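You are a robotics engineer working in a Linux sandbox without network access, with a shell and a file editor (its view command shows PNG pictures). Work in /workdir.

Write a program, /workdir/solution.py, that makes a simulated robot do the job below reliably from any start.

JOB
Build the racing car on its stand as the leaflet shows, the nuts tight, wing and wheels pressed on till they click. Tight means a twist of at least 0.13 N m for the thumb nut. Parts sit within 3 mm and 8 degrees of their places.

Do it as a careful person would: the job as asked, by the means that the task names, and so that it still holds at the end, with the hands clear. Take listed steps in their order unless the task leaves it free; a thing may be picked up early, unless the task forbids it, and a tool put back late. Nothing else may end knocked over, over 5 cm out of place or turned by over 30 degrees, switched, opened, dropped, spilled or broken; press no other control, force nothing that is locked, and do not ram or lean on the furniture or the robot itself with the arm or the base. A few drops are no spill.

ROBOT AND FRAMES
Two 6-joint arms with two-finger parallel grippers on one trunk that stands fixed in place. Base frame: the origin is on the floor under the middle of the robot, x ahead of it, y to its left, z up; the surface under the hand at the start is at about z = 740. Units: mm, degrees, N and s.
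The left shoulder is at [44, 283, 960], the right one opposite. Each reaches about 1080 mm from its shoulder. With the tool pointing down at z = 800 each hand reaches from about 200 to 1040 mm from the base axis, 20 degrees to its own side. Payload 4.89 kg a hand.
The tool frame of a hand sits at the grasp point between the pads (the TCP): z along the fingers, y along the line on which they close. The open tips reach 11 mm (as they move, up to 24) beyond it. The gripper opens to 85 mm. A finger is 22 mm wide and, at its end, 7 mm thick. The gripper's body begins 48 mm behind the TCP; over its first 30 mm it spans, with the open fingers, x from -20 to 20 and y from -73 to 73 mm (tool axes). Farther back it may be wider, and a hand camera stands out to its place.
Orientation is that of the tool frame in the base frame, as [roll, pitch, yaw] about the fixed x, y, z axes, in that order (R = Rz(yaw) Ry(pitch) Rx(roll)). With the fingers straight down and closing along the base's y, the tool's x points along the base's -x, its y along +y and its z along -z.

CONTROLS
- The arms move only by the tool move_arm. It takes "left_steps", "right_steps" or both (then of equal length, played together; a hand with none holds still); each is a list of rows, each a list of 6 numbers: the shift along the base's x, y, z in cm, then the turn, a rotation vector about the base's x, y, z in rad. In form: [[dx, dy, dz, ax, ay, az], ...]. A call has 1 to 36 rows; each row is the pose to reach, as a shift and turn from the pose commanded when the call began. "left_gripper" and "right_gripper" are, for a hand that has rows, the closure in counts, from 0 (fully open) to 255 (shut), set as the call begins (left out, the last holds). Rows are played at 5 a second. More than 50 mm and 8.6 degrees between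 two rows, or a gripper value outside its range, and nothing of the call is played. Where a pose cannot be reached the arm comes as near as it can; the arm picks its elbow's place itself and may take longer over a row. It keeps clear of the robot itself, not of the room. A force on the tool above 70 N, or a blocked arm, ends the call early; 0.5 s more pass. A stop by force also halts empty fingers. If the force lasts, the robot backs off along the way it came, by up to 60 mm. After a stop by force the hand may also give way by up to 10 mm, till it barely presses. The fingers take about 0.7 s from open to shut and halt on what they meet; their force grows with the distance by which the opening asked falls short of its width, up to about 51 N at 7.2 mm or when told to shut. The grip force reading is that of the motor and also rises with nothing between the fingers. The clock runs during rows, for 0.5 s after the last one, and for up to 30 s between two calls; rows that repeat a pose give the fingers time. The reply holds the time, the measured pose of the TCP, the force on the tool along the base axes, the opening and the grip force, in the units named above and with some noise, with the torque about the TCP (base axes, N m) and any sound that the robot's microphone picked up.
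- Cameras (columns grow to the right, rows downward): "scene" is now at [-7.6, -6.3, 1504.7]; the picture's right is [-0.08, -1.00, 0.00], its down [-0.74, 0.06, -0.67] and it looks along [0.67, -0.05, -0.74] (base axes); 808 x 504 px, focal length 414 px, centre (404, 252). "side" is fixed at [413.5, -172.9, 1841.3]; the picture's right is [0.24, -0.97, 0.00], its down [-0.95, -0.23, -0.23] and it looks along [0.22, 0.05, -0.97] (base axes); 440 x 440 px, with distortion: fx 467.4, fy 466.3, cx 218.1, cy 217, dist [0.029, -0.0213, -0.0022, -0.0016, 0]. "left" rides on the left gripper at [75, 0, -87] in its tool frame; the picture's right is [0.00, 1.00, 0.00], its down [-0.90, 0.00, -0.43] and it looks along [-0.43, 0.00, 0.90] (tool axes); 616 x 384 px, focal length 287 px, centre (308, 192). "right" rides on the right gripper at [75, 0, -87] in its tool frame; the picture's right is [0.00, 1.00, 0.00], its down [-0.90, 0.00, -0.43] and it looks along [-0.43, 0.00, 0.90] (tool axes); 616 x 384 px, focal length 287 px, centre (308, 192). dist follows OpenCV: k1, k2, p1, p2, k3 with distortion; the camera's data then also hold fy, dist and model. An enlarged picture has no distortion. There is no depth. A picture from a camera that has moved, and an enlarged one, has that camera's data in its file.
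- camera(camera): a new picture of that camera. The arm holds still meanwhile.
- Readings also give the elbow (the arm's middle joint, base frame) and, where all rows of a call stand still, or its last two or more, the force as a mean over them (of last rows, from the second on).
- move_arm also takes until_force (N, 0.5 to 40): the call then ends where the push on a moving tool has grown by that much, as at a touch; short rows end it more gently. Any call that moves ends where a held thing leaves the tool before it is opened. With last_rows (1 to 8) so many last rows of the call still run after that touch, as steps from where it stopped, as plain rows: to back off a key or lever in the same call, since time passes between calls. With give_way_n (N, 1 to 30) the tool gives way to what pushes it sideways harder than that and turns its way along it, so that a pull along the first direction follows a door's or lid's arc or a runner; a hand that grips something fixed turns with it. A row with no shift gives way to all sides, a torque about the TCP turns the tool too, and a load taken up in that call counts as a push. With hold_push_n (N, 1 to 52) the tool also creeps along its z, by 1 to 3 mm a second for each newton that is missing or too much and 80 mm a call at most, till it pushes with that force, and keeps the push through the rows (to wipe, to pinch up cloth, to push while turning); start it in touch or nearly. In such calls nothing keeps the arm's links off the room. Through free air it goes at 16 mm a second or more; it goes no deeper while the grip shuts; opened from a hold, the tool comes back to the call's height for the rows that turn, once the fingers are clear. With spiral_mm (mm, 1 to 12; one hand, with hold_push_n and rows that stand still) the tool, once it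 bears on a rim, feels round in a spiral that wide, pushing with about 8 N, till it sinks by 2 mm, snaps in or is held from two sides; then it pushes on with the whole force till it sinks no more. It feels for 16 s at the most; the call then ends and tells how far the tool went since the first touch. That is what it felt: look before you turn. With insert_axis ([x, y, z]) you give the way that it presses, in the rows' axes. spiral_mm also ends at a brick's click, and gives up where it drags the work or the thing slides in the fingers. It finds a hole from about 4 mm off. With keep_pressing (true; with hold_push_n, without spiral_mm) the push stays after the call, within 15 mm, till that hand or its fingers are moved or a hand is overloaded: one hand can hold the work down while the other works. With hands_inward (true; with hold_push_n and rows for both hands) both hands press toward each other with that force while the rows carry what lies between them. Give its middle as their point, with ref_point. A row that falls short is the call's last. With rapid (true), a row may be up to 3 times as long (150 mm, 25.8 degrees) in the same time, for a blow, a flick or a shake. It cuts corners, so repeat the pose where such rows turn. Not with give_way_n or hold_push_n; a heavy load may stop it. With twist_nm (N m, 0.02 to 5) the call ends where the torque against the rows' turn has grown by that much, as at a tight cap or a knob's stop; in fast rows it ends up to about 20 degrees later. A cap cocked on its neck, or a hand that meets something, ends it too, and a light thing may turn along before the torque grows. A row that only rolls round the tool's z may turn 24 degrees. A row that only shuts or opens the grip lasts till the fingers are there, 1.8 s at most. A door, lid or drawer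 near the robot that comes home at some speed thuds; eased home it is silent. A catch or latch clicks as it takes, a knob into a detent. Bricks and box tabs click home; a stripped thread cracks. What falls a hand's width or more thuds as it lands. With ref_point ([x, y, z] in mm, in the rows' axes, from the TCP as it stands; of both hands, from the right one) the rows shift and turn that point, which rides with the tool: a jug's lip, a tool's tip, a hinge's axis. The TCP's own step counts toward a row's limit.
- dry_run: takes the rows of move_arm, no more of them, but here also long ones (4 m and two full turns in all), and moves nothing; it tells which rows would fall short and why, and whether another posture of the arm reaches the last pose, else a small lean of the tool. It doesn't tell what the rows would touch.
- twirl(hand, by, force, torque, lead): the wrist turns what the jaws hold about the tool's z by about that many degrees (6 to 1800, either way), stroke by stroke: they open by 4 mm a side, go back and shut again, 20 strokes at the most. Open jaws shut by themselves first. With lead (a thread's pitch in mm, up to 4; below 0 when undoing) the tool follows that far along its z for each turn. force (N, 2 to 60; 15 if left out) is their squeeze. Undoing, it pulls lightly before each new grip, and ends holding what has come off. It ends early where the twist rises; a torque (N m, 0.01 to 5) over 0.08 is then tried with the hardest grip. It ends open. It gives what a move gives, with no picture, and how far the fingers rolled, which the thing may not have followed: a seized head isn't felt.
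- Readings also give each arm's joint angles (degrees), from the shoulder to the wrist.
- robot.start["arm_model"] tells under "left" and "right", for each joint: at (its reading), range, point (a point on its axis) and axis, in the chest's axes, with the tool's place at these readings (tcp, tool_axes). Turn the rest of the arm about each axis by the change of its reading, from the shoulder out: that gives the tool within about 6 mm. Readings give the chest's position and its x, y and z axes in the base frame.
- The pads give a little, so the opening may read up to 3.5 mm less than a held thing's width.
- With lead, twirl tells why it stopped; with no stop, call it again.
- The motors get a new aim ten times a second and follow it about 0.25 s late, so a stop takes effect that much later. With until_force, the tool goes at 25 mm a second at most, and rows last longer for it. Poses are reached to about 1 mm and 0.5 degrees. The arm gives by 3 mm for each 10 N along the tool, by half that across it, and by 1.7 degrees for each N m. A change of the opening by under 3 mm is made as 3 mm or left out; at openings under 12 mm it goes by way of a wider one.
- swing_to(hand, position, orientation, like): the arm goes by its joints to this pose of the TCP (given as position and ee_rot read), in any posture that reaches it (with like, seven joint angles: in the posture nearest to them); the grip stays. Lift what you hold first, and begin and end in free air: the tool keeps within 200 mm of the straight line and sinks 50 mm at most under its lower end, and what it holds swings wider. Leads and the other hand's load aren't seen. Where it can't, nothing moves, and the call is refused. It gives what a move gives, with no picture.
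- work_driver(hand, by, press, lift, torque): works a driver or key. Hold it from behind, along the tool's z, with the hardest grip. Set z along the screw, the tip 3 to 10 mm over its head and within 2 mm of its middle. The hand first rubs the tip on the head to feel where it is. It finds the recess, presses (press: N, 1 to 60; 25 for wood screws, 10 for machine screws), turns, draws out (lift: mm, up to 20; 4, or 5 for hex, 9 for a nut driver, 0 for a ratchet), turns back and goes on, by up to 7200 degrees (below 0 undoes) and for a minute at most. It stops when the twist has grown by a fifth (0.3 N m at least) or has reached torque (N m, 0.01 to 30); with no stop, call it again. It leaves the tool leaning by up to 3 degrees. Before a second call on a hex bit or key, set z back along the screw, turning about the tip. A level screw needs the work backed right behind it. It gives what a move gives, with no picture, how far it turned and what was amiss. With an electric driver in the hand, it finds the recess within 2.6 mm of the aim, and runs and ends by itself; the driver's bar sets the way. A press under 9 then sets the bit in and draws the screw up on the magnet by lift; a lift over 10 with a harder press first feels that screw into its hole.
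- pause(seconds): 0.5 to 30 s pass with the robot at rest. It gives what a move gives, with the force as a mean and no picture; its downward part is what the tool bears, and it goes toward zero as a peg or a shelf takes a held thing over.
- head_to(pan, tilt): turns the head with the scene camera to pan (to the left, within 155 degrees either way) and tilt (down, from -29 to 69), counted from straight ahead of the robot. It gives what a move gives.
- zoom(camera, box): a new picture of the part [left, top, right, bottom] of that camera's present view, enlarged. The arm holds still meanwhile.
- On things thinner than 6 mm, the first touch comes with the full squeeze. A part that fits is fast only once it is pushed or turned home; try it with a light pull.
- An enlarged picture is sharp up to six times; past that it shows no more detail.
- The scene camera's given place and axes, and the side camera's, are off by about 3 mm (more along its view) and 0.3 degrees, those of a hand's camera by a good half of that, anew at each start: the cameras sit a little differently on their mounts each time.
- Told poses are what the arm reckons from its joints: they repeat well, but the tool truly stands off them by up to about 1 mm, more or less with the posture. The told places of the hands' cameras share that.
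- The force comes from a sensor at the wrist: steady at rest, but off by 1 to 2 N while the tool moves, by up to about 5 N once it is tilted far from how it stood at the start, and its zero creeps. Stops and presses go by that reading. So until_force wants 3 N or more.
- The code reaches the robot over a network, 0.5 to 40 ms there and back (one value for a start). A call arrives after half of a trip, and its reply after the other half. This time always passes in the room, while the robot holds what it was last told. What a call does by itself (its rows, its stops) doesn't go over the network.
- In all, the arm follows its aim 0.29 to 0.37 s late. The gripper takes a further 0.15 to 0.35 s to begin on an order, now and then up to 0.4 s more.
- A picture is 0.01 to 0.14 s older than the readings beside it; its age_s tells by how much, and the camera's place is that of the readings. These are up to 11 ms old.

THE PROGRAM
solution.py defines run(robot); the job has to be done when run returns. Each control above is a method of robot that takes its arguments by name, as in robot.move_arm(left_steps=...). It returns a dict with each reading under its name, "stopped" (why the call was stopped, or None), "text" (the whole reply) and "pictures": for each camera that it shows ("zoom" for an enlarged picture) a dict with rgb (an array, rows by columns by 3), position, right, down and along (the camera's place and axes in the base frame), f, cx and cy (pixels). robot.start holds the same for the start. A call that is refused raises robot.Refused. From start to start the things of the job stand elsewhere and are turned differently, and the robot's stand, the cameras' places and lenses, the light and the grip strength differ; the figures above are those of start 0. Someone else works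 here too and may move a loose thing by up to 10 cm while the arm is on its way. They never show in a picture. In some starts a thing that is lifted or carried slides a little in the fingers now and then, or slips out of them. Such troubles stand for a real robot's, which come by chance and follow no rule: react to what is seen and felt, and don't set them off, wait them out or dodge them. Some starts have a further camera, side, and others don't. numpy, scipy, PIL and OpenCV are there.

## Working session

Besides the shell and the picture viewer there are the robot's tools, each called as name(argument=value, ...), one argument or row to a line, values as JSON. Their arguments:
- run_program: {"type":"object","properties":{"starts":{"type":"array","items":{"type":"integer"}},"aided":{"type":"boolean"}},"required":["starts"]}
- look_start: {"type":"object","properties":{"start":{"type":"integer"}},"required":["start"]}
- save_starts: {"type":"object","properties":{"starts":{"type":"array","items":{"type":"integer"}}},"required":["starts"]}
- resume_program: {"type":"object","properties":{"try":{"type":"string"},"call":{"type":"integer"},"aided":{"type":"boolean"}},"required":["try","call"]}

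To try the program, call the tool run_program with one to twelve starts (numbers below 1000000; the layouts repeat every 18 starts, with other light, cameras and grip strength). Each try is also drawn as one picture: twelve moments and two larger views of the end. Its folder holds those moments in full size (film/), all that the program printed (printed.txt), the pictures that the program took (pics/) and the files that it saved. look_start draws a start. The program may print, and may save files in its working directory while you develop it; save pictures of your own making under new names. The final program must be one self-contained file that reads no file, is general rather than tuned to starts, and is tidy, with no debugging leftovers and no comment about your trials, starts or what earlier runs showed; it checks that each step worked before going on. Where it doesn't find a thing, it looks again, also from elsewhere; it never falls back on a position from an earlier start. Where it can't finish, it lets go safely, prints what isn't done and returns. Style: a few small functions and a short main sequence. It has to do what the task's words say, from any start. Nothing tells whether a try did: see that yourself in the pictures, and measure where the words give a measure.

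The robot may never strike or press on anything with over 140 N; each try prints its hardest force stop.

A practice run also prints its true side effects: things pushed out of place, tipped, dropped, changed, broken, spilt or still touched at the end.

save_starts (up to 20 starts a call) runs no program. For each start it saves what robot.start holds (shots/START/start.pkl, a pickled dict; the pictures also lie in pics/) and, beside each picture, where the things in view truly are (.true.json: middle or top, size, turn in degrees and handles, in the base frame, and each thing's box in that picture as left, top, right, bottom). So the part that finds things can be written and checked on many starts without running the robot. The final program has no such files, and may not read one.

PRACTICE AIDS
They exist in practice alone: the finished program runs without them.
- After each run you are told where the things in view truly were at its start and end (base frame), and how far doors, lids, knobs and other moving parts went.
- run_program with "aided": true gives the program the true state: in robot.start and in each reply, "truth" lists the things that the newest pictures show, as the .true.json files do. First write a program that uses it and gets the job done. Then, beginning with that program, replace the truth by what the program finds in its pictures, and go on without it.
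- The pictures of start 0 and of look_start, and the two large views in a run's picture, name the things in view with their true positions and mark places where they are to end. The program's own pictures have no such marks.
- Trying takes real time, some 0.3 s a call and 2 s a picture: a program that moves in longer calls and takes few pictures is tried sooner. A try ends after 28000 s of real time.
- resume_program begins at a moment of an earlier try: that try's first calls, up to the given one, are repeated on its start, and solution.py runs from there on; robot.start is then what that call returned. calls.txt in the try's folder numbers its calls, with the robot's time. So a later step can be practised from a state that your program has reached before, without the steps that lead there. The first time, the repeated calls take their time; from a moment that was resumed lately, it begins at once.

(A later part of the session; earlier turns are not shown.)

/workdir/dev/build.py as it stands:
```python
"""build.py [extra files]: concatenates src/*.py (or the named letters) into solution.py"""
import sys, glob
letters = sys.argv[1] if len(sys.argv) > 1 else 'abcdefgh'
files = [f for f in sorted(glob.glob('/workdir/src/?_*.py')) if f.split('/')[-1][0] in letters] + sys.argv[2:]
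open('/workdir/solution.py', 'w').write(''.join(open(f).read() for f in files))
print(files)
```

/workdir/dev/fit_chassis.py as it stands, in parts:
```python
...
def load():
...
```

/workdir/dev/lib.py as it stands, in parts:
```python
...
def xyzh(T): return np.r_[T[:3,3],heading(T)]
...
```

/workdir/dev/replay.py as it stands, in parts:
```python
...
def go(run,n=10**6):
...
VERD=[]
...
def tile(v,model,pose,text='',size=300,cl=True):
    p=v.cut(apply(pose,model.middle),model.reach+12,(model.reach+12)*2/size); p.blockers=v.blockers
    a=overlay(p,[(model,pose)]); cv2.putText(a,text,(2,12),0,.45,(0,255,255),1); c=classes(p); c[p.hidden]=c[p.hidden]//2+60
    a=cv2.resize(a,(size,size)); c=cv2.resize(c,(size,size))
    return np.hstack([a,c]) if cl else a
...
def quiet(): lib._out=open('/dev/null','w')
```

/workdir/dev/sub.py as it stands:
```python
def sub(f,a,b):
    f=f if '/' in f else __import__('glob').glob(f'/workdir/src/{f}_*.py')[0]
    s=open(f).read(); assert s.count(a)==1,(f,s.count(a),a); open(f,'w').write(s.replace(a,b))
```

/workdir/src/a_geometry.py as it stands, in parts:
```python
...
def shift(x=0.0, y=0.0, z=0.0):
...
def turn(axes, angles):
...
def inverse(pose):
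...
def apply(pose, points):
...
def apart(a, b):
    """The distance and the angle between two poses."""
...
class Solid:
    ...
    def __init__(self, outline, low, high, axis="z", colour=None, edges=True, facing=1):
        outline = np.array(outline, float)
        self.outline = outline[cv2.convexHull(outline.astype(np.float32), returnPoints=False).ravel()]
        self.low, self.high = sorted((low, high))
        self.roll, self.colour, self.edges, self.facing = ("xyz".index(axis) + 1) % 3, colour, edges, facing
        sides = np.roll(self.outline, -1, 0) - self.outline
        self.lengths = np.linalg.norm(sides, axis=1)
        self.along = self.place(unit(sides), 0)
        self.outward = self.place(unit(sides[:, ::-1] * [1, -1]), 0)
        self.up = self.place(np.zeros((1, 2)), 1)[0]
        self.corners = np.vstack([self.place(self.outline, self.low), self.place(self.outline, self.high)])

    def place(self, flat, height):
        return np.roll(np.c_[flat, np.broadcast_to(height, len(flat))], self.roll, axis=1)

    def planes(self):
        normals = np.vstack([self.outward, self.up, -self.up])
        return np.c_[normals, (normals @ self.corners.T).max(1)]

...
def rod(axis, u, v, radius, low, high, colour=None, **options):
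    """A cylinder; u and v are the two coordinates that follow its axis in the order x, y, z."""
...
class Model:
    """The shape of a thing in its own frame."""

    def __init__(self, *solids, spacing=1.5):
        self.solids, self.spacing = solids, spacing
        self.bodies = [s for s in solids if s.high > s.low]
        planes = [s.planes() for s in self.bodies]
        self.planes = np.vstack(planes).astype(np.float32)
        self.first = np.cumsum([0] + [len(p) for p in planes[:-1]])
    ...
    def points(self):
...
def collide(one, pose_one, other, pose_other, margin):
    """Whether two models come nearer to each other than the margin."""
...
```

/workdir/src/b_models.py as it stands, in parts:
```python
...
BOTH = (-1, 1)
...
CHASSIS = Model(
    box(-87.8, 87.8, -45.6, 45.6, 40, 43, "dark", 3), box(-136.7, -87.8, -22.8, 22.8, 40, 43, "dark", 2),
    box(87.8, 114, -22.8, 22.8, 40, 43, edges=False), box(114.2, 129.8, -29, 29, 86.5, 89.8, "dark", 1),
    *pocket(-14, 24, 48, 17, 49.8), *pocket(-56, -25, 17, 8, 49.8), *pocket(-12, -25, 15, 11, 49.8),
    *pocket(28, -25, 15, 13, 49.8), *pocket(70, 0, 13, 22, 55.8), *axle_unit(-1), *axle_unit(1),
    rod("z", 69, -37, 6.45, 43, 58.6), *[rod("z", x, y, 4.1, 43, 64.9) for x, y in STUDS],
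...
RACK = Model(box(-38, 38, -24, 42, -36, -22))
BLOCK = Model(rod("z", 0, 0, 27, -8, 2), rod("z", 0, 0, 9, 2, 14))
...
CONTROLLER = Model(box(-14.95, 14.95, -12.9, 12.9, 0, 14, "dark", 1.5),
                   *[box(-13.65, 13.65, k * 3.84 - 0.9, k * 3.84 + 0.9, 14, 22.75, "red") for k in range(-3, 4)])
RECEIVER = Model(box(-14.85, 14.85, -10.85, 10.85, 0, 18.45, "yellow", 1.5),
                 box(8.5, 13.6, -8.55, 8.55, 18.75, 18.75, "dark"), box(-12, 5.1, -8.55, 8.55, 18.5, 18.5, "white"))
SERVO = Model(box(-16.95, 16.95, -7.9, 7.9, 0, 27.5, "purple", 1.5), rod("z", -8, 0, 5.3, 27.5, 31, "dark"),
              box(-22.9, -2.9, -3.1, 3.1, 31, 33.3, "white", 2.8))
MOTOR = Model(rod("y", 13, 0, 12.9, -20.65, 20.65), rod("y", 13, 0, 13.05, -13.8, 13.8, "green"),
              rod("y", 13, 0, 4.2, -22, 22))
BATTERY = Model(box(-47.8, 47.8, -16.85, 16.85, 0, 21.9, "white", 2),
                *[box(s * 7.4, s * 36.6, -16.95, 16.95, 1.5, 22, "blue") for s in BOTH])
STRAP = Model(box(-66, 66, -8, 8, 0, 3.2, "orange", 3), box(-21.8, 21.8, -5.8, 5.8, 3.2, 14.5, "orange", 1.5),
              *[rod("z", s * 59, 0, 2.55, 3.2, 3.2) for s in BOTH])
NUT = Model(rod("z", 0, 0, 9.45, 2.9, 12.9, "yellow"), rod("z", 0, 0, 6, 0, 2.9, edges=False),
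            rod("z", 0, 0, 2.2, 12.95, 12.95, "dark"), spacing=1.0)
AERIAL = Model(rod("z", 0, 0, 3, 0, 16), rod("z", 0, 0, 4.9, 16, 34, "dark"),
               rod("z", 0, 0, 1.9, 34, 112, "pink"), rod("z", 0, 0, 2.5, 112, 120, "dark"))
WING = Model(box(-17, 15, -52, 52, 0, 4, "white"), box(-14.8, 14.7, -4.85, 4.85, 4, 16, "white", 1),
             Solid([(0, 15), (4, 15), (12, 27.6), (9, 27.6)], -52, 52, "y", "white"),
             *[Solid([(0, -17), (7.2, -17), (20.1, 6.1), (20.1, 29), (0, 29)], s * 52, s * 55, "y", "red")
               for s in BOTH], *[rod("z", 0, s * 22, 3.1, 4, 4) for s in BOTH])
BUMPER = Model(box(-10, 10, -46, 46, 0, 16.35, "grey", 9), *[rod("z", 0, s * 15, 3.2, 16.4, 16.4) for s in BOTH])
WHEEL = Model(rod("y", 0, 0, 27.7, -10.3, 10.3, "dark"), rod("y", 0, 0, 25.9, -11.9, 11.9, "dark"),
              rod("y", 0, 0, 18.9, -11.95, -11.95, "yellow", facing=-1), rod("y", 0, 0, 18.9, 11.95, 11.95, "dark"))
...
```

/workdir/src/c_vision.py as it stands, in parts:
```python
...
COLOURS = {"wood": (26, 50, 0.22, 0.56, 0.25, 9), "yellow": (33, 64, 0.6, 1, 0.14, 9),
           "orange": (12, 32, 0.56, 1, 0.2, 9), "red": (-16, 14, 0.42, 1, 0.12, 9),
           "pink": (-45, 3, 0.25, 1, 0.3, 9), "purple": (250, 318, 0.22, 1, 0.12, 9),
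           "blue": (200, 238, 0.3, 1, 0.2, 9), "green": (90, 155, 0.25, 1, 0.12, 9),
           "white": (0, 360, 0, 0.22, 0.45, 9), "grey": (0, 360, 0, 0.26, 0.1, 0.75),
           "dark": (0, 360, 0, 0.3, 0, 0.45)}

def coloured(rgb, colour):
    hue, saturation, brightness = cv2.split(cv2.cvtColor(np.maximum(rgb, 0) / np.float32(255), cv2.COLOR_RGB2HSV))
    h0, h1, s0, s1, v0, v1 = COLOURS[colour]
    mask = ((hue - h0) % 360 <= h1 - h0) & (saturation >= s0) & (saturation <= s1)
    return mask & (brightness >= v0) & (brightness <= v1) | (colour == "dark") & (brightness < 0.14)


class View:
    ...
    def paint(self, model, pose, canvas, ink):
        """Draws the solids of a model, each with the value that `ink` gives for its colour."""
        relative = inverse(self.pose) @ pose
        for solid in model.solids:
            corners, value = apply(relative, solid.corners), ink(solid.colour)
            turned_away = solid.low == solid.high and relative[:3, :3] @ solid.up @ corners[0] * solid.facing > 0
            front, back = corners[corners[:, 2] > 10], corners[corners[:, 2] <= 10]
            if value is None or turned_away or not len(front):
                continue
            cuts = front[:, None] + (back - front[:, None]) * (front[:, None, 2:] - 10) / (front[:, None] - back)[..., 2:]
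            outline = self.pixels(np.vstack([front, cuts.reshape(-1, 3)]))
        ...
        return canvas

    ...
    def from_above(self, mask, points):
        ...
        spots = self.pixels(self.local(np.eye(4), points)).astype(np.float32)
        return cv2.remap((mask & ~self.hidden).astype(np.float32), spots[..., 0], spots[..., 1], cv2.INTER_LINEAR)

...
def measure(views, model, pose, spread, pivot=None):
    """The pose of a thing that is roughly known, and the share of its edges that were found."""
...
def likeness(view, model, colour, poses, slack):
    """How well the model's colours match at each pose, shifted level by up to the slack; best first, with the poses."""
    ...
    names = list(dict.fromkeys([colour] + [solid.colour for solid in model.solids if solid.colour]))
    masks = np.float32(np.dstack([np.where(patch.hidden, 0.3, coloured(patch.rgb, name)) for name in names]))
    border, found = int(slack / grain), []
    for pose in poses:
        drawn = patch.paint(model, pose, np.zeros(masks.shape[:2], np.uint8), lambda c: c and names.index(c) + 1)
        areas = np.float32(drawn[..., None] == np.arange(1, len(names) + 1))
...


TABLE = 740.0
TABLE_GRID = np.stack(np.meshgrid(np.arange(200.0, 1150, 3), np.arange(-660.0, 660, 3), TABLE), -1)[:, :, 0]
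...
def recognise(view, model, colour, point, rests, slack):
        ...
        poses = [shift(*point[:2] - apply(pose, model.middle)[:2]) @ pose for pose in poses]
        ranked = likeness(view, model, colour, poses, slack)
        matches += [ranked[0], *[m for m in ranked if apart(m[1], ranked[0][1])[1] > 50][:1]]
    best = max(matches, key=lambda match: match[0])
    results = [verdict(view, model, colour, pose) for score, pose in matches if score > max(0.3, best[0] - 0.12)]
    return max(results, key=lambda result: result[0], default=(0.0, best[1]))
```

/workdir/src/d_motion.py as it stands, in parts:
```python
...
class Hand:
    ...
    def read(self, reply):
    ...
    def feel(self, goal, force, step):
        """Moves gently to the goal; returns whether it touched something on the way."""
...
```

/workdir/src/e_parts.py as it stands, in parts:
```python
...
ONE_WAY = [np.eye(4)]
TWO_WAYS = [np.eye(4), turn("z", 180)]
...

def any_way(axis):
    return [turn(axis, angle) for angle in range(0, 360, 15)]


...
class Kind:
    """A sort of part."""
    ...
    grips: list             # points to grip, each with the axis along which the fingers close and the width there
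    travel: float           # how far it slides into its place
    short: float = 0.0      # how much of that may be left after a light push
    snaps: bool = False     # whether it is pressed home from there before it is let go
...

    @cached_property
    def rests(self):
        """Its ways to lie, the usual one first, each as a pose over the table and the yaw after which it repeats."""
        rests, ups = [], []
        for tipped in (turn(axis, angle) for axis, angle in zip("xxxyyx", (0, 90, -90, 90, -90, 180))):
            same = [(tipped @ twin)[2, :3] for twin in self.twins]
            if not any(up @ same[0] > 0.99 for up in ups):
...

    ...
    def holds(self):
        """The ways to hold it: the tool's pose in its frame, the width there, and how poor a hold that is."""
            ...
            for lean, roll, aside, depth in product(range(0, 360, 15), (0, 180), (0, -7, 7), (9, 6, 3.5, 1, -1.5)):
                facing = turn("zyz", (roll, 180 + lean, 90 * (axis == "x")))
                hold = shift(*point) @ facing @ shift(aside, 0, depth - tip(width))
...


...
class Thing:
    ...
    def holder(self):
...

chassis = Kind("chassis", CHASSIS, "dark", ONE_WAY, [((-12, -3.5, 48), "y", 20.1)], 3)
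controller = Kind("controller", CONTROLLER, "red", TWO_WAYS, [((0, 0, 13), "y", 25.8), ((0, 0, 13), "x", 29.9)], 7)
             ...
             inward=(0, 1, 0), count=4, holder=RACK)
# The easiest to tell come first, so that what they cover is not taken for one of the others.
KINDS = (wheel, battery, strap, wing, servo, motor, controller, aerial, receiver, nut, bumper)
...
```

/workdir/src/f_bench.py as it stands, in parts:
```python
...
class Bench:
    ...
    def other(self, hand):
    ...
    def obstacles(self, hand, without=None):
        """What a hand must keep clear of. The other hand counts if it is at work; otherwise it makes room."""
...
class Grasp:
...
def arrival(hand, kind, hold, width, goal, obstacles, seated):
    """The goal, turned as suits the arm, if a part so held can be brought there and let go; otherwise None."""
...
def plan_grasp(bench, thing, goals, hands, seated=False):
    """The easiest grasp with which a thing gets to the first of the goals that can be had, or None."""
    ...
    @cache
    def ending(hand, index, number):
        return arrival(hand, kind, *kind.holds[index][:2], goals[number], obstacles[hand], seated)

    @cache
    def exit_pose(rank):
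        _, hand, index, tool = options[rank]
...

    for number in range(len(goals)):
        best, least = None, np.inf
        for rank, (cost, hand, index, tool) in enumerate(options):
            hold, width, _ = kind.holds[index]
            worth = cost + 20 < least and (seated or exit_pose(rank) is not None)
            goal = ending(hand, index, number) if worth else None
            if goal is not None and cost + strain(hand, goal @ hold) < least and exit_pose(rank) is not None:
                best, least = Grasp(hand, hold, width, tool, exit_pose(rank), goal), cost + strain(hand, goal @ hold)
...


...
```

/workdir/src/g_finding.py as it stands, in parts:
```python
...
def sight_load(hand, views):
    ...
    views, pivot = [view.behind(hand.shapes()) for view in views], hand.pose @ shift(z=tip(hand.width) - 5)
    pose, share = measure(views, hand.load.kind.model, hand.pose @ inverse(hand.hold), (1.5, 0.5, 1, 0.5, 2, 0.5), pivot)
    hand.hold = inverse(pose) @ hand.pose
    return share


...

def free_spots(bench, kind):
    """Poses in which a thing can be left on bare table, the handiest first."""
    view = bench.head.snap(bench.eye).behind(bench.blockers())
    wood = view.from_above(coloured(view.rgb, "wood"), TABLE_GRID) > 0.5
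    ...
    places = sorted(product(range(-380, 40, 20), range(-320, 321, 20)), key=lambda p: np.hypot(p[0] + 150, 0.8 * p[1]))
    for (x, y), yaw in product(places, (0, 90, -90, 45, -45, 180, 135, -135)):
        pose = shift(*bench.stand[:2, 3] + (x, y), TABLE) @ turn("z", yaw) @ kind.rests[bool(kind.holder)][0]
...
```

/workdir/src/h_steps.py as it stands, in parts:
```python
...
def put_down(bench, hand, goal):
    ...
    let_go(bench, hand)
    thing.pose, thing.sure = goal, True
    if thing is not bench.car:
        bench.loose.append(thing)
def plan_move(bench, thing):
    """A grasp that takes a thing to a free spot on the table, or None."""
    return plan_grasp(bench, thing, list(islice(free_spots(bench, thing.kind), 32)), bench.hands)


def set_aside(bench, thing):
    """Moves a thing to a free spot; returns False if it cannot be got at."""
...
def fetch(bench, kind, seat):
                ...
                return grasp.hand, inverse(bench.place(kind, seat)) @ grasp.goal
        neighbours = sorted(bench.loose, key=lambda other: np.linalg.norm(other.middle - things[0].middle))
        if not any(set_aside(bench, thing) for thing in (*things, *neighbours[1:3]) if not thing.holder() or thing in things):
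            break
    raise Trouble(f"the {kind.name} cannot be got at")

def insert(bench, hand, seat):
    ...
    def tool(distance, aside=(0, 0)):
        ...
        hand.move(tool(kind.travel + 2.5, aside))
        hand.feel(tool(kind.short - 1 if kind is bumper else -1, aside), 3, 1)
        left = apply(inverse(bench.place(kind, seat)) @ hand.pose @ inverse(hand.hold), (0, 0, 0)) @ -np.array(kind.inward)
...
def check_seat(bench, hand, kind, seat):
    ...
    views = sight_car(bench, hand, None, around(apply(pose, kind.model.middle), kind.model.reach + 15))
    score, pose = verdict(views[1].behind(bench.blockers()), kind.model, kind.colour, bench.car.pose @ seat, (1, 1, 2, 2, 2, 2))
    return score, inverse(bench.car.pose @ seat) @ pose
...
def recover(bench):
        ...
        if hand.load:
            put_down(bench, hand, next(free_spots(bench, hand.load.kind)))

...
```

View /tmp/a.png

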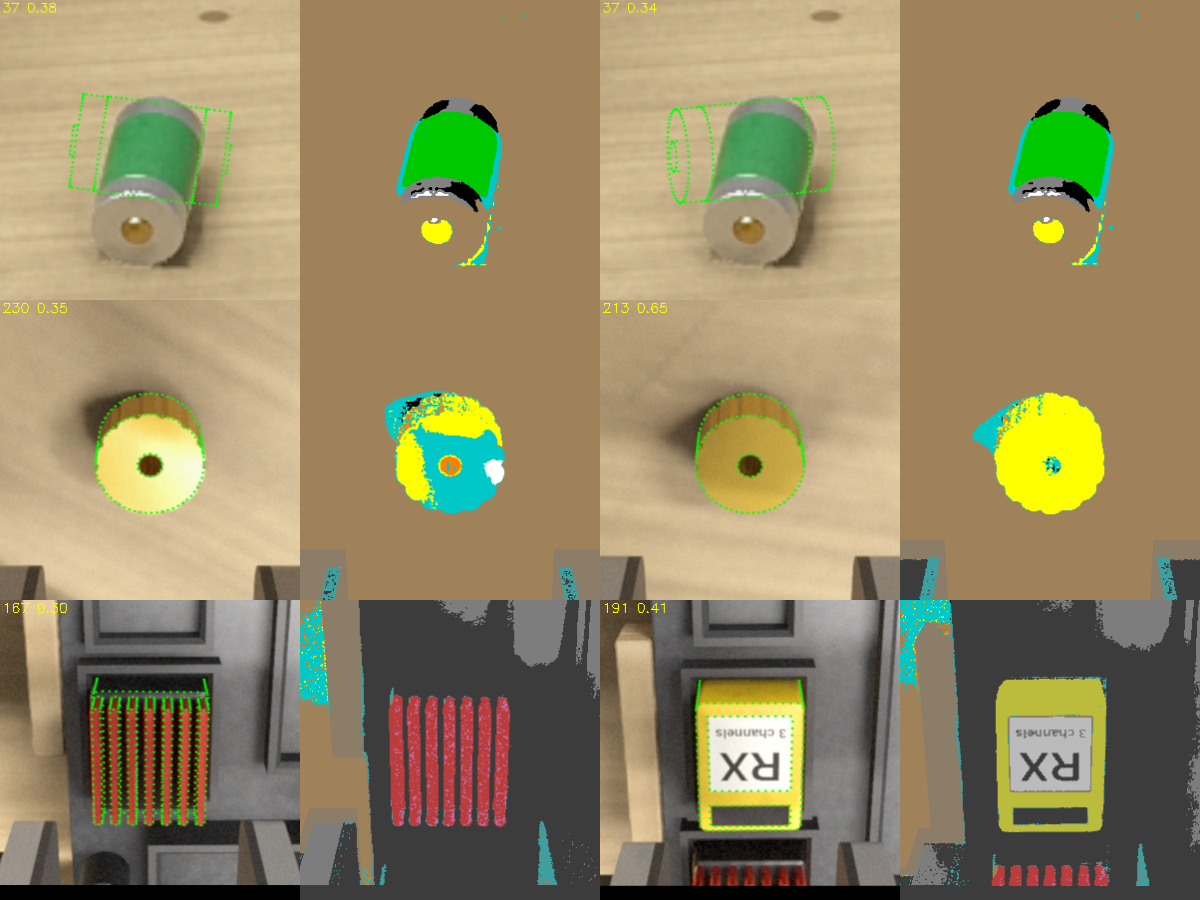

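```bash
cd /workdir
cd dev && python3 - <<'E'
from sub import sub
# --- models
sub('b','''MOTOR = Model(rod("y", 13, 0, 12.9, -20.65, 20.65), rod("y", 13, 0, 13.05, -13.8, 13.8, "green"),
              rod("y", 13, 0, 4.2, -22, 22))''','''MOTOR = Model(rod("y", 13, 0, 13.05, -13.8, 13.8, "green"), rod("y", 13, 0, 4.2, -22, 22),
              *[rod("y", 13, 0, 12.9, s * 13.8, s * 20.65, "metal") for s in BOTH])''')
# --- geometry
sub('a','''        self.corners = np.vstack([self.place(self.outline, self.low), self.place(self.outline, self.high)])
''','''        self.corners = np.vstack([self.place(self.outline, self.low), self.place(self.outline, self.high)])
        self.least, self.most = self.corners.min(0), self.corners.max(0)
''')
sub('a','''    def planes(self):
''','''    def beyond(self, other, eye):
        """Whether it lies on a side of another solid that is turned away from the eye."""
        return ((self.least > other.most - 0.01) & (eye < self.least)
                | (self.most < other.least + 0.01) & (eye > self.most)).any()

    def planes(self):
''')
sub('a','"""The shape of a thing in its own frame."""','"""The shape of a thing in its own frame; its main body comes first."""')
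# --- vision
sub('c','''           "dark": (0, 360, 0, 0.3, 0, 0.45)}''','''           "metal": (0, 360, 0, 0.45, 0, 9), "dark": (0, 360, 0, 0.3, 0, 0.45)}
# What colours also look like in glare and in deep shade.
EXTREMES = {"yellow": (38, 70, 0.2, 1, 0.96, 9), "dark": (0, 360, 0, 1, 0, 0.14)}''')
sub('c','''    h0, h1, s0, s1, v0, v1 = COLOURS[colour]
    mask = ((hue - h0) % 360 <= h1 - h0) & (saturation >= s0) & (saturation <= s1)
    return mask & (brightness >= v0) & (brightness <= v1) | (colour == "dark") & (brightness < 0.14)
''','''    mask = False
    for h0, h1, s0, s1, v0, v1 in (ranges[colour] for ranges in (COLOURS, EXTREMES) if colour in ranges):
        mask |= ((hue - h0) % 360 <= h1 - h0) & (s0 <= saturation) & (saturation <= s1) & (v0 <= brightness) & (
            brightness <= v1)
    return mask
''')
sub('c','''        """Draws the solids of a model, each with the value that `ink` gives for its colour."""
        relative = inverse(self.pose) @ pose
        for solid in model.solids:
            corners, value = apply(relative, solid.corners), ink(solid.colour)
            turned_away = solid.low == solid.high and relative[:3, :3] @ solid.up @ corners[0] * solid.facing > 0
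            front, back = corners[corners[:, 2] > 10], corners[corners[:, 2] <= 10]
            if value is None or turned_away or not len(front):
                continue
''','''        """Draws the solids of a model, each with the value that `ink` gives for it, if any."""
        relative, eye = inverse(self.pose) @ pose, apply(inverse(pose), self.pose[:3, 3])
        for solid in sorted(model.solids, key=lambda solid: not solid.beyond(model.solids[0], eye)):
            corners, value = apply(relative, solid.corners), ink(solid)
            front, back = corners[corners[:, 2] > 10], corners[corners[:, 2] <= 10]
            if not value or not len(front):
                continue
''')
sub('c','''    @cached_property
    def hidden(self):
        canvas = np.uint8(self.rgb[..., 0] < 0)
        for model, pose in self.blockers:
            self.paint(model, pose, canvas, lambda colour: 1)
''','''    def hidden(self, level):
        """Where the picture shows nothing, or a known thing that reaches higher than the level."""
        canvas = np.uint8(self.rgb[..., 0] < 0)
        for model, pose in self.blockers:
            self.paint(model, pose, canvas, lambda solid: int(apply(pose, solid.corners)[:, 2].max() > level))
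''')
sub('c','''        return cv2.remap((mask & ~self.hidden).astype(np.float32), spots[..., 0], spots[..., 1], cv2.INTER_LINEAR)''',
'''        shown = np.float32(mask & ~self.hidden(points[0, 0, 2]))
        return cv2.remap(shown, spots[..., 0], spots[..., 1], cv2.INTER_LINEAR)''')
sub('c','''    masks = np.float32(np.dstack([np.where(patch.hidden, 0.3, coloured(patch.rgb, name)) for name in names]))
''','''    inks = {name: number + 1 for number, name in enumerate(names)}
    hidden = patch.hidden(middle[2] - 2)
    masks = np.float32(np.dstack([np.where(hidden, 0.3, coloured(patch.rgb, name)) for name in names]))
''')
sub('c','lambda c: c and names.index(c) + 1)','lambda solid: inks.get(solid.colour))')
sub('c','''        ranked = likeness(view, model, colour, poses, slack)
        matches += [ranked[0], *[m for m in ranked if apart(m[1], ranked[0][1])[1] > 50][:1]]
''','''        ranked = likeness(view, model, colour, poses, slack)
        for _ in range(3):
            matches += ranked[:1]
            ranked = [match for match in ranked if 35 < apart(match[1], ranked[0][1])[1] < period - 35]
''')
# --- parts
sub('e','''def any_way(axis):''','''SIDES, ENDS, BACK = (("x", 90), ("x", -90)), (("y", 90), ("y", -90)), (("x", 180),)


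def any_way(axis):''')
sub('e','''    travel: float           # how far it slides into its place
''','''    tumbles: tuple          # turns from its usual way to lie to the other ones
    travel: float           # how far it slides into its place
''')
s=open('../src/e_parts.py').read()
a=s.index('    @cached_property\n    def rests'); b=s.index('    @cached_property\n    def holds')
s=s[:a]+'''    def on_table(self, turned):
        return shift(z=-apply(turned, self.model.corners)[:, 2].min()) @ turned

    @cached_property
    def rests(self):
        """Its ways to lie, the usual one first, each as a pose over the table and the yaw after which it repeats."""
        poses = [shift(z=-(self.holder or self.model).low[2]), *(self.on_table(turn(*way)) for way in self.tumbles)]
        return [(pose, 360 // sum((pose @ twin)[2, :3] @ pose[2, :3] > 0.99 for twin in self.twins)) for pose in poses]

    def tumbled(self, pose):
        """By how many degrees a pose is off the usual way to lie."""
        return min(np.degrees(np.arccos(np.clip((pose @ twin)[2, 2], -1, 1))) for twin in self.twins)

    def leaning(self, rest):
        """Poses on an edge, just over the table, from which it falls into a rest."""
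        corners, middle = apply(rest, self.model.corners), apply(rest, self.model.middle)
        foot = corners[corners[:, 2] < 1] - middle
        for angle, yaw in product((30, 45, 60), range(0, 360, 90)):
            leant = turn("zy", (yaw, angle))
            if apply(leant, foot)[:, 0].max() > 0.2 * np.linalg.norm(apply(leant, foot)[:, ::2], axis=1).max():
                yield shift(z=4) @ self.on_table(leant @ rest)

'''+s[b:]
s=s.replace('''facing = turn("zyz", (roll, 180 + lean, 90 * (axis == "x")))''','''facing = turn("x", 90 * (axis == "z")) @ turn("zyz", (roll, 180 + lean, 90 * (axis == "x")))''')
a=s.index('chassis = Kind('); b=s.index('# The easiest to tell')
s=s[:a]+'''chassis = Kind("chassis", CHASSIS, "dark", ONE_WAY, [((-12, -3.5, 48), "y", 20.1)], (), 3)
controller = Kind("controller", CONTROLLER, "red", TWO_WAYS, [((0, 0, 13), "y", 25.8), ((0, 0, 13), "x", 29.9)],
                  (SIDES[0], ENDS[0], *BACK), 7)
receiver = Kind("receiver", RECEIVER, "yellow", ONE_WAY, [((0, 0, 12.5), "y", 21.7), ((0, 0, 12.5), "x", 29.7)],
                SIDES + ENDS + BACK, 7)
servo = Kind("servo", SERVO, "purple", ONE_WAY,
             [((0, 0, 19), "y", 15.8), ((0, 0, 16), "x", 33.9), ((0, 0, 8), "x", 33.9)],
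             (*SIDES, ("y", 90), ("y", -79)), 7)
motor = Kind("motor", MOTOR, "green", TWO_WAYS,
             [((0, 0, 21.5), "y", 44), *[((0, y, 13), "x", 26.1) for y in (0, -8, 8)]], SIDES[:1], 13)
battery = Kind("battery", BATTERY, "blue", TWO_WAYS,
               [*[((x, 0, 15), "y", 33.8) for x in (0, -28, 28)], ((0, 10, 11), "z", 22)], (SIDES[0], ENDS[0]), 7)
strap = Kind("strap", STRAP, "orange", TWO_WAYS,
             [*[((x, 0, 11.5), "y", 11.6) for x in (0, -12, 12)], ((0, 0, 1.6), "y", 16), ((0, 3, 7.25), "z", 14.5)],
             (("x", 101), *BACK), 11)
nut = Kind("thumb nut", NUT, "yellow", any_way("z"), [((0, 0, 7), "y", 18.9)], (SIDES[0], *BACK), 8, short=8, count=2)
aerial = Kind("aerial", AERIAL, "pink", any_way("z"), [((0, 0, 104), "y", 4.4), ((0, 0, 27), "y", 9.8)],
              (("x", 91.5),), 16, holder=BLOCK)
wing = Kind("wing", WING, "white", ONE_WAY, [((0, 0, 12.5), "y", 9.7), *[((0, y, 2), "x", 46) for y in (-53, 53)]],
            SIDES + ENDS[:1] + BACK, 11, short=5, snaps=True)
bumper = Kind("bumper", BUMPER, "grey", TWO_WAYS,
              [*[((0, y, 12), "x", 20) for y in (0, -36.5, 36.5)], ((4, 0, 8.2), "z", 16.4)], ENDS[:1], 23, short=13)
wheel = Kind("wheel", WHEEL, "dark", any_way("y"), [((0, 0, 0), "x", 55.4)], (("x", 0), *SIDES), 15,
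             short=6, snaps=True, inward=(0, 1, 0), count=4, holder=RACK)
'''+s[b:]
s=s.replace(', *[((0, y, 2), "x", 46) for y in (-53, 53)]]',']')
open('../src/e_parts.py','w').write(s)
# --- finding
sub('g','''def free_spots(bench, kind):
    """Poses in which a thing can be left on bare table, the handiest first."""
''','''def free_spots(bench, kind, ways, most):
    """Poses in which a thing can be left on bare table: so many for each of these ways to lie, the handiest first."""
''')
s=open('../src/g_finding.py').read()
a=s.index('    for (x, y), yaw in product(places')
s=s[:a]+'''
    def roomy(pose):
        cells = np.int32((apply(pose, kind.model.points)[:, :2] - TABLE_GRID[0, 0, :2]) / 3)
        cells = np.clip(cells, 0, np.array(room.shape[::-1]) - 1)
        return (room[cells[:, 1], cells[:, 0]].min() > margin - 8
                and not any(collide(kind.model, pose, *shape, margin) for shape in shapes))

    for way in ways:
        poses = (shift(*bench.stand[:2, 3] + place, TABLE) @ turn("z", yaw) @ way
                 for place, yaw in product(places, (0, 90, -90, 180, 45, -45, 135, -135)))
        yield from islice(filter(roomy, poses), most)
'''
s=s.replace('''    pose, share = measure(views, hand.load.kind.model, hand.pose @ inverse(hand.hold), (1.5, 0.5, 1, 0.5, 2, 0.5), pivot)
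''','''    model, known = hand.load.kind.model, hand.pose @ inverse(hand.hold)
    pose, share = measure(views, model, known, (1, 0.4, 0.3, 0.3, 1, 0.3), pivot)
    slid, better = measure(views, model, known, (4, 0.5, 4, 0.5, 6, 0.5), pivot)
    if better > share + 0.03 and max(apart(slid, pose)) > 2:
        pose, share = measure(views, model, slid, (1, 0.4, 1, 0.3, 2, 0.3), pivot)
''')
open('../src/g_finding.py','w').write(s)
# --- planner: goals are taken one by one
sub('f','''    @cache
    def ending(hand, index, number):
        return arrival(hand, kind, *kind.holds[index][:2], goals[number], obstacles[hand], seated)

''','')
sub('f','''    for number in range(len(goals)):
        best, least = None, np.inf
''','''    for wish in goals:
        best, least, endings = None, np.inf, {}
''')
sub('f','''            worth = cost + 20 < least and (seated or exit_pose(rank) is not None)
            goal = ending(hand, index, number) if worth else None
''','''            if cost + 20 >= least or not seated and exit_pose(rank) is None:
                continue
            if (hand, index) not in endings:
                endings[hand, index] = arrival(hand, kind, hold, width, wish, obstacles[hand], seated)
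            goal = endings[hand, index]
''')
# --- steps
sub('h','''    """A grasp that takes a thing to a free spot on the table, or None."""
    return plan_grasp(bench, thing, list(islice(free_spots(bench, thing.kind), 32)), bench.hands)
''','''    """A grasp that takes a thing to a free spot on the table, the right way up or nearer to that; or None."""
    kind = thing.kind
    rests = sorted((rest for rest, _ in kind.rests[bool(kind.holder):]), key=kind.tumbled)
    better = [rest for rest in rests if kind.tumbled(rest) < kind.tumbled(thing.pose) - 30]
    ways = [way for rest in better for way in (rest, *kind.leaning(rest))]
    same = max(rests, key=lambda rest: max((rest @ twin)[2, :3] @ thing.pose[2, :3] for twin in kind.twins))
    goals = chain(free_spots(bench, kind, ways, 16) if ways else [], free_spots(bench, kind, [same], 32))
    return plan_grasp(bench, thing, goals, [hand for hand in bench.hands if not hand.load])
''')
sub('h','''    thing.pose, thing.sure = goal, True
''','''    thing.pose, thing.sure = goal, thing.kind.tumbled(goal) < 5
''')
sub('h','''        neighbours = sorted(bench.loose, key=lambda other: np.linalg.norm(other.middle - things[0].middle))
        if not any(set_aside(bench, thing) for thing in (*things, *neighbours[1:3]) if not thing.holder() or thing in things):
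            break
''','''        neighbours = [other for other in bench.loose if other not in things and not other.holder()
                      and collide(other.kind.model, other.pose, kind.model, things[0].pose, 45)]
        if not any(set_aside(bench, thing) for thing in (*things, *neighbours)):
            break
''')
sub('h','''hand.feel(tool(kind.short - 1 if kind is bumper else -1, aside), 3, 1)''','''hand.feel(tool(kind.short - 1 if kind is bumper else -1, aside), 3 if abs(seat[0, 3]) > 80 else 4.5, 1)''')
sub('h','''(1, 1, 2, 2, 2, 2))''','''(0.5, 0.5, 3, 3, 3, 2))''')
sub('h','''next(free_spots(bench, hand.load.kind)))''','''next(free_spots(bench, hand.load.kind, [hand.load.kind.rests[bool(hand.load.kind.holder)][0]], 1)))''')
sub('/workdir/dev/replay.py','c[p.hidden]=c[p.hidden]//2+60','hd=p.hidden(apply(pose,model.middle)[2]-2); c[hd]=c[hd]//2+60')
E
cat > t4.py <<'E'
from replay import *
import lib
from t_plan import bench_of
import t_plan
for k in KINDS:
    t0=time.time(); print(k.name,len(k.holds),[(round(k.tumbled(r)),p,len(list(k.leaning(r)))) for r,p in k.rests],round(time.time()-t0,1))
quiet(); b=go('013',38)
for x in VERD:
    if x[2] is lib.MOTOR: print(x[0],x[-1],xyzh(x[4]))
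print([(t.kind.name,xyzh(t.pose).round().tolist()) for t in b.loose])
E
OMP_NUM_THREADS=1 python3 t4.py
```

```text
Traceback (most recent call last):
  File "/workdir/dev/t4.py", line 6, in <module>
    t0=time.time(); print(k.name,len(k.holds),[(round(k.tumbled(r)),p,len(list(k.leaning(r)))) for r,p in k.rests],round(time.time()-t0,1))
                                                                          ~~~~^^^^^^^^^^^^^^
  File "/workdir/src/e_parts.py", line 52, in leaning
    if apply(leant, foot)[:, 0].max() > 0.2 * np.linalg.norm(apply(leant, foot)[:, ::2], axis=1).max():
       ~~~~~~~~~~~~~~~~~~~~~~~~~~~~^^
ValueError: zero-size array to reduction operation maximum which has no identity
```

```bash
cd /workdir/dev && sed -i 's/for r,p in k.rests\]/for r,p in k.rests[bool(k.holder):]]/' t4.py && OMP_NUM_THREADS=1 python3 t4.py 2>&1 | grep -v '^ '
```

```text
wheel 512 [(0, np.int64(360), 0), (90, np.int64(15), 8), (90, np.int64(15), 8)] 0.1
battery 1388 [(0, np.int64(180), 10), (90, np.int64(360), 4), (90, np.int64(360), 0)] 0.3
strap 1104 [(0, np.int64(180), 8), (101, np.int64(360), 8), (180, np.int64(180), 6)] 0.3
wing 83 [(0, np.int64(360), 10), (90, np.int64(360), 0), (90, np.int64(360), 0), (90, np.int64(360), 4), (180, np.int64(360), 8)] 0.1
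servo 1192 [(0, np.int64(360), 1), (90, np.int64(360), 7), (90, np.int64(360), 7), (90, np.int64(360), 0), (79, np.int64(360), 1)] 0.2
motor 2048 [(0, np.int64(180), 4), (90, np.int64(360), 0)] 0.5
controller 1024 [(0, np.int64(180), 4), (90, np.int64(360), 4), (90, np.int64(360), 2), (180, np.int64(180), 4)] 0.2
aerial 920 [(92, np.int64(360), 6)] 0.2
receiver 1024 [(0, np.int64(360), 6), (90, np.int64(360), 4), (90, np.int64(360), 4), (90, np.int64(360), 0), (90, np.int64(360), 0), (180, np.int64(360), 6)] 0.1
thumb nut 512 [(0, np.int64(15), 4), (90, np.int64(360), 0), (180, np.int64(15), 4)] 0.1
bumper 1888 [(0, np.int64(180), 8), (90, np.int64(360), 6)] 0.3
SystemExit: end of the record

37 0.3298216774694134 [ 492.53 -441.21  740.05   61.33]
37 0.31623771871337436 [ 499.1  -455.74  740.05   94.66]
37 0.29680757920233447 [ 479.37 -462.65  740.05   18.72]
37 0.32180486228509664 [ 492.45 -548.72  740.05   48.6 ]
37 0.2840511268249836 [ 483.61 -541.82  740.05   12.41]
37 0.27326744251666807 [ 491.22 -557.54  740.05   90.43]
37 0.31574469959720575 [ 610.81 -540.8   740.05   45.59]
37 0.2404647502856152 [ 596.   -539.39  740.05   -5.17]
37 0.2967550033033741 [ 606.19 -426.77  740.05   22.9 ]
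37 0.25510793927014 [ 621.12 -470.31  740.05  132.15]
37 0.27165173764477507 [ 623.48 -471.68  740.05   85.16]
37 0.8232012898317262 [ 837.83 -270.15  740.05   70.52]
37 0.4800893392304961 [ 841.46 -265.17  740.05   32.6 ]
37 0.3710211959106753 [ 946.97 -600.34  740.05   63.83]
37 0.2719995994480243 [ 938.97 -595.33  740.05  101.56]
37 0.2729896986710131 [ 946.91 -596.25  740.05   15.96]
37 0.29728668338744646 [ 522.67 -471.93  740.05   17.2 ]
37 0.23990003691459305 [ 530.73 -452.52  740.05   80.4 ]
37 0.23740212052960524 [ 511.32 -476.51  740.05  159.21]
37 0.2747684905637711 [ 629.65 -474.65  740.05   36.13]
37 0.27603276000865784 [ 626.47 -480.14  740.05   82.68]
37 0.2674710613028744 [ 620.48 -469.35  740.05  116.36]
[('wheel', [523.0, 146.0, 776.0, 2.0]), ('wheel', [608.0, 149.0, 776.0, 3.0]), ('wheel', [606.0, 218.0, 776.0, -177.0]), ('wheel', [521.0, 215.0, 776.0, -177.0]), ('battery', [417.0, 246.0, 740.0, 35.0]), ('strap', [573.0, 78.0, 740.0, 170.0]), ('wing', [711.0, -275.0, 740.0, 29.0]), ('servo', [513.0, -189.0, 740.0, 135.0]), ('motor', [838.0, -270.0, 740.0, 71.0]), ('controller', [434.0, -115.0, 740.0, 95.0]), ('aerial', [563.0, -296.0, 748.0, 1.0]), ('receiver', [408.0, -174.0, 740.0, 41.0]), ('thumb nut', [587.0, -195.0, 740.0, 10.0]), ('thumb nut', [464.0, 60.0, 740.0, 10.0]), ('bumper', [679.0, -146.0, 740.0, 151.0])]
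```

```bash
cd /workdir && python3 dev/build.py abcdefgh dev/wrap.py >/dev/null
```

```text
(no output)
```

run_program(
  starts=[3,9],
  aided=true,
)

```text
start 3: the program ran to its end; ended at 699 s after 456 calls; force stops 0; side effects: none; picture: runs/014_start3/film.png
truly, at the start (base frame, mm): car battery middle [406.0, 239.0, 751.0], turned -55.0 degrees; finned controller middle [432.0, -115.0, 751.0], turned 6.0 degrees; small receiver middle [406.0, -175.0, 749.0], turned -49.0 degrees; steering servo middle [513.0, -191.0, 757.0], turned 45.0 degrees; car motor middle [835.0, -271.0, 753.0], turned 161.0 degrees; battery strap middle [570.0, 78.0, 747.0], turned 80.0 degrees; front bumper middle [676.0, -146.0, 748.0], turned -119.0 degrees; aerial tube middle [563.0, -297.0, 808.0], turned -114.0 degrees; racing wheel middle [518.0, 214.0, 776.0], turned 2.0 degrees; racing wheel middle [521.0, 146.0, 776.0], turned -178.0 degrees; racing wheel middle [602.0, 217.0, 776.0], turned 2.0 degrees; racing wheel middle [605.0, 149.0, 776.0], turned -178.0 degrees; thumb nut middle [462.0, 60.0, 746.0], turned 9.0 degrees; thumb nut middle [585.0, -196.0, 746.0], turned 23.0 degrees; rear wing middle [715.0, -273.0, 750.0], turned -61.0 degrees; wheel board middle [561.0, 181.0, 746.0], turned -88.0 degrees
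truly, at the end (base frame, mm): car battery middle [616.0, -16.0, 794.0], turned -90.0 degrees; finned controller middle [658.0, -65.0, 794.0], turned -90.0 degrees; small receiver middle [618.0, -65.0, 792.0], turned -90.0 degrees; steering servo middle [571.0, -65.0, 800.0], turned -90.0 degrees; car motor middle [700.0, -40.0, 798.0], turned 90.0 degrees; battery strap middle [617.0, -16.0, 812.0], turned 90.0 degrees; front bumper middle [676.0, -146.0, 748.0], turned -119.0 degrees; aerial tube middle [563.0, -297.0, 808.0], turned -114.0 degrees; racing wheel middle [518.0, 214.0, 776.0], turned 2.0 degrees; racing wheel middle [521.0, 146.0, 776.0], turned -178.0 degrees; racing wheel middle [602.0, 217.0, 776.0], turned 2.0 degrees; racing wheel middle [605.0, 149.0, 776.0], turned -178.0 degrees; thumb nut middle [557.0, -16.0, 818.0], turned 17.0 degrees; thumb nut middle [435.0, -40.0, 746.0], turned 12.0 degrees; rear wing middle [715.0, -273.0, 750.0], turned -61.0 degrees; brown mailer right front ear middle [448.0, 599.0, 741.0], turned to -0.0 degrees (shut 90.0, open 0.0)
truly, parts that move: brown mailer right front ear turns from 90 (shut) to 0 (open) degrees: -0 at the start, -0 to -0 on the way, -0 at the end
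The motor does not go in.
The thumb nut slipped out of the fingers.
The thumb nut does not go in.
The thumb nut is no longer where it was.
A thumb nut cannot be found.
A thumb nut cannot be found.
Stopped because a thumb nut cannot be found. Not fitted: thumb nut, thumb nut, aerial, wing, bumper, wheel, wheel.

start 9: the program ran to its end; ended at 431 s after 257 calls; force stops 0; side effects: rc nut1 is still touched; picture: runs/014_start9/film.png
truly, at the start (base frame, mm): car battery middle [634.0, 350.0, 751.0], turned -84.0 degrees; finned controller middle [666.0, -203.0, 751.0], turned 9.0 degrees; small receiver middle [722.0, -176.0, 749.0], turned -61.0 degrees; steering servo middle [559.0, -96.0, 757.0], turned 177.0 degrees; car motor middle [570.0, -3.0, 753.0], turned -84.0 degrees; battery strap middle [775.0, 267.0, 747.0], turned -154.0 degrees; front bumper middle [577.0, -286.0, 748.0], turned -22.0 degrees; aerial tube middle [699.0, -279.0, 808.0], turned -77.0 degrees; racing wheel middle [586.0, 262.0, 776.0], turned -1.0 degrees; racing wheel middle [586.0, 194.0, 776.0], turned 180.0 degrees; racing wheel middle [670.0, 261.0, 776.0], turned -1.0 degrees; racing wheel middle [670.0, 193.0, 776.0], turned 180.0 degrees; thumb nut middle [649.0, -76.0, 746.0], turned -154.0 degrees; thumb nut middle [845.0, -260.0, 746.0], turned -74.0 degrees; rear wing middle [767.0, -83.0, 750.0], turned -24.0 degrees; wheel board middle [627.0, 228.0, 746.0], turned -91.0 degrees
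truly, at the end (base frame, mm): car battery middle [704.0, 33.0, 794.0], turned -90.0 degrees; finned controller middle [746.0, -16.0, 794.0], turned 90.0 degrees; small receiver middle [705.0, -15.0, 792.0], turned -90.0 degrees; steering servo middle [659.0, -15.0, 800.0], turned -90.0 degrees; car motor middle [788.0, 9.0, 797.0], turned -90.0 degrees; battery strap middle [704.0, 34.0, 812.0], turned -90.0 degrees; front bumper middle [577.0, -286.0, 748.0], turned -22.0 degrees; aerial tube middle [699.0, -279.0, 808.0], turned -77.0 degrees; racing wheel middle [586.0, 262.0, 776.0], turned -1.0 degrees; racing wheel middle [586.0, 194.0, 776.0], turned 180.0 degrees; racing wheel middle [670.0, 261.0, 776.0], turned -1.0 degrees; racing wheel middle [670.0, 193.0, 776.0], turned 180.0 degrees; thumb nut middle [645.0, 34.0, 818.0], turned -74.0 degrees; thumb nut middle [538.0, 9.0, 771.0], turned -73.0 degrees; rear wing middle [767.0, -83.0, 750.0], turned -24.0 degrees; car chassis middle [714.0, 10.0, 810.0], turned -90.0 degrees
truly, parts that move: brown mailer right front ear turns from 90 (shut) to 0 (open) degrees: -0 at the start, -0 to -0 on the way, -0 at the end
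The thumb nut slipped out of the fingers.
The right arm did not arrive.
Stopped because the right arm did not arrive. Not fitted: thumb nut, thumb nut, aerial, wing, bumper, wheel, wheel.
```

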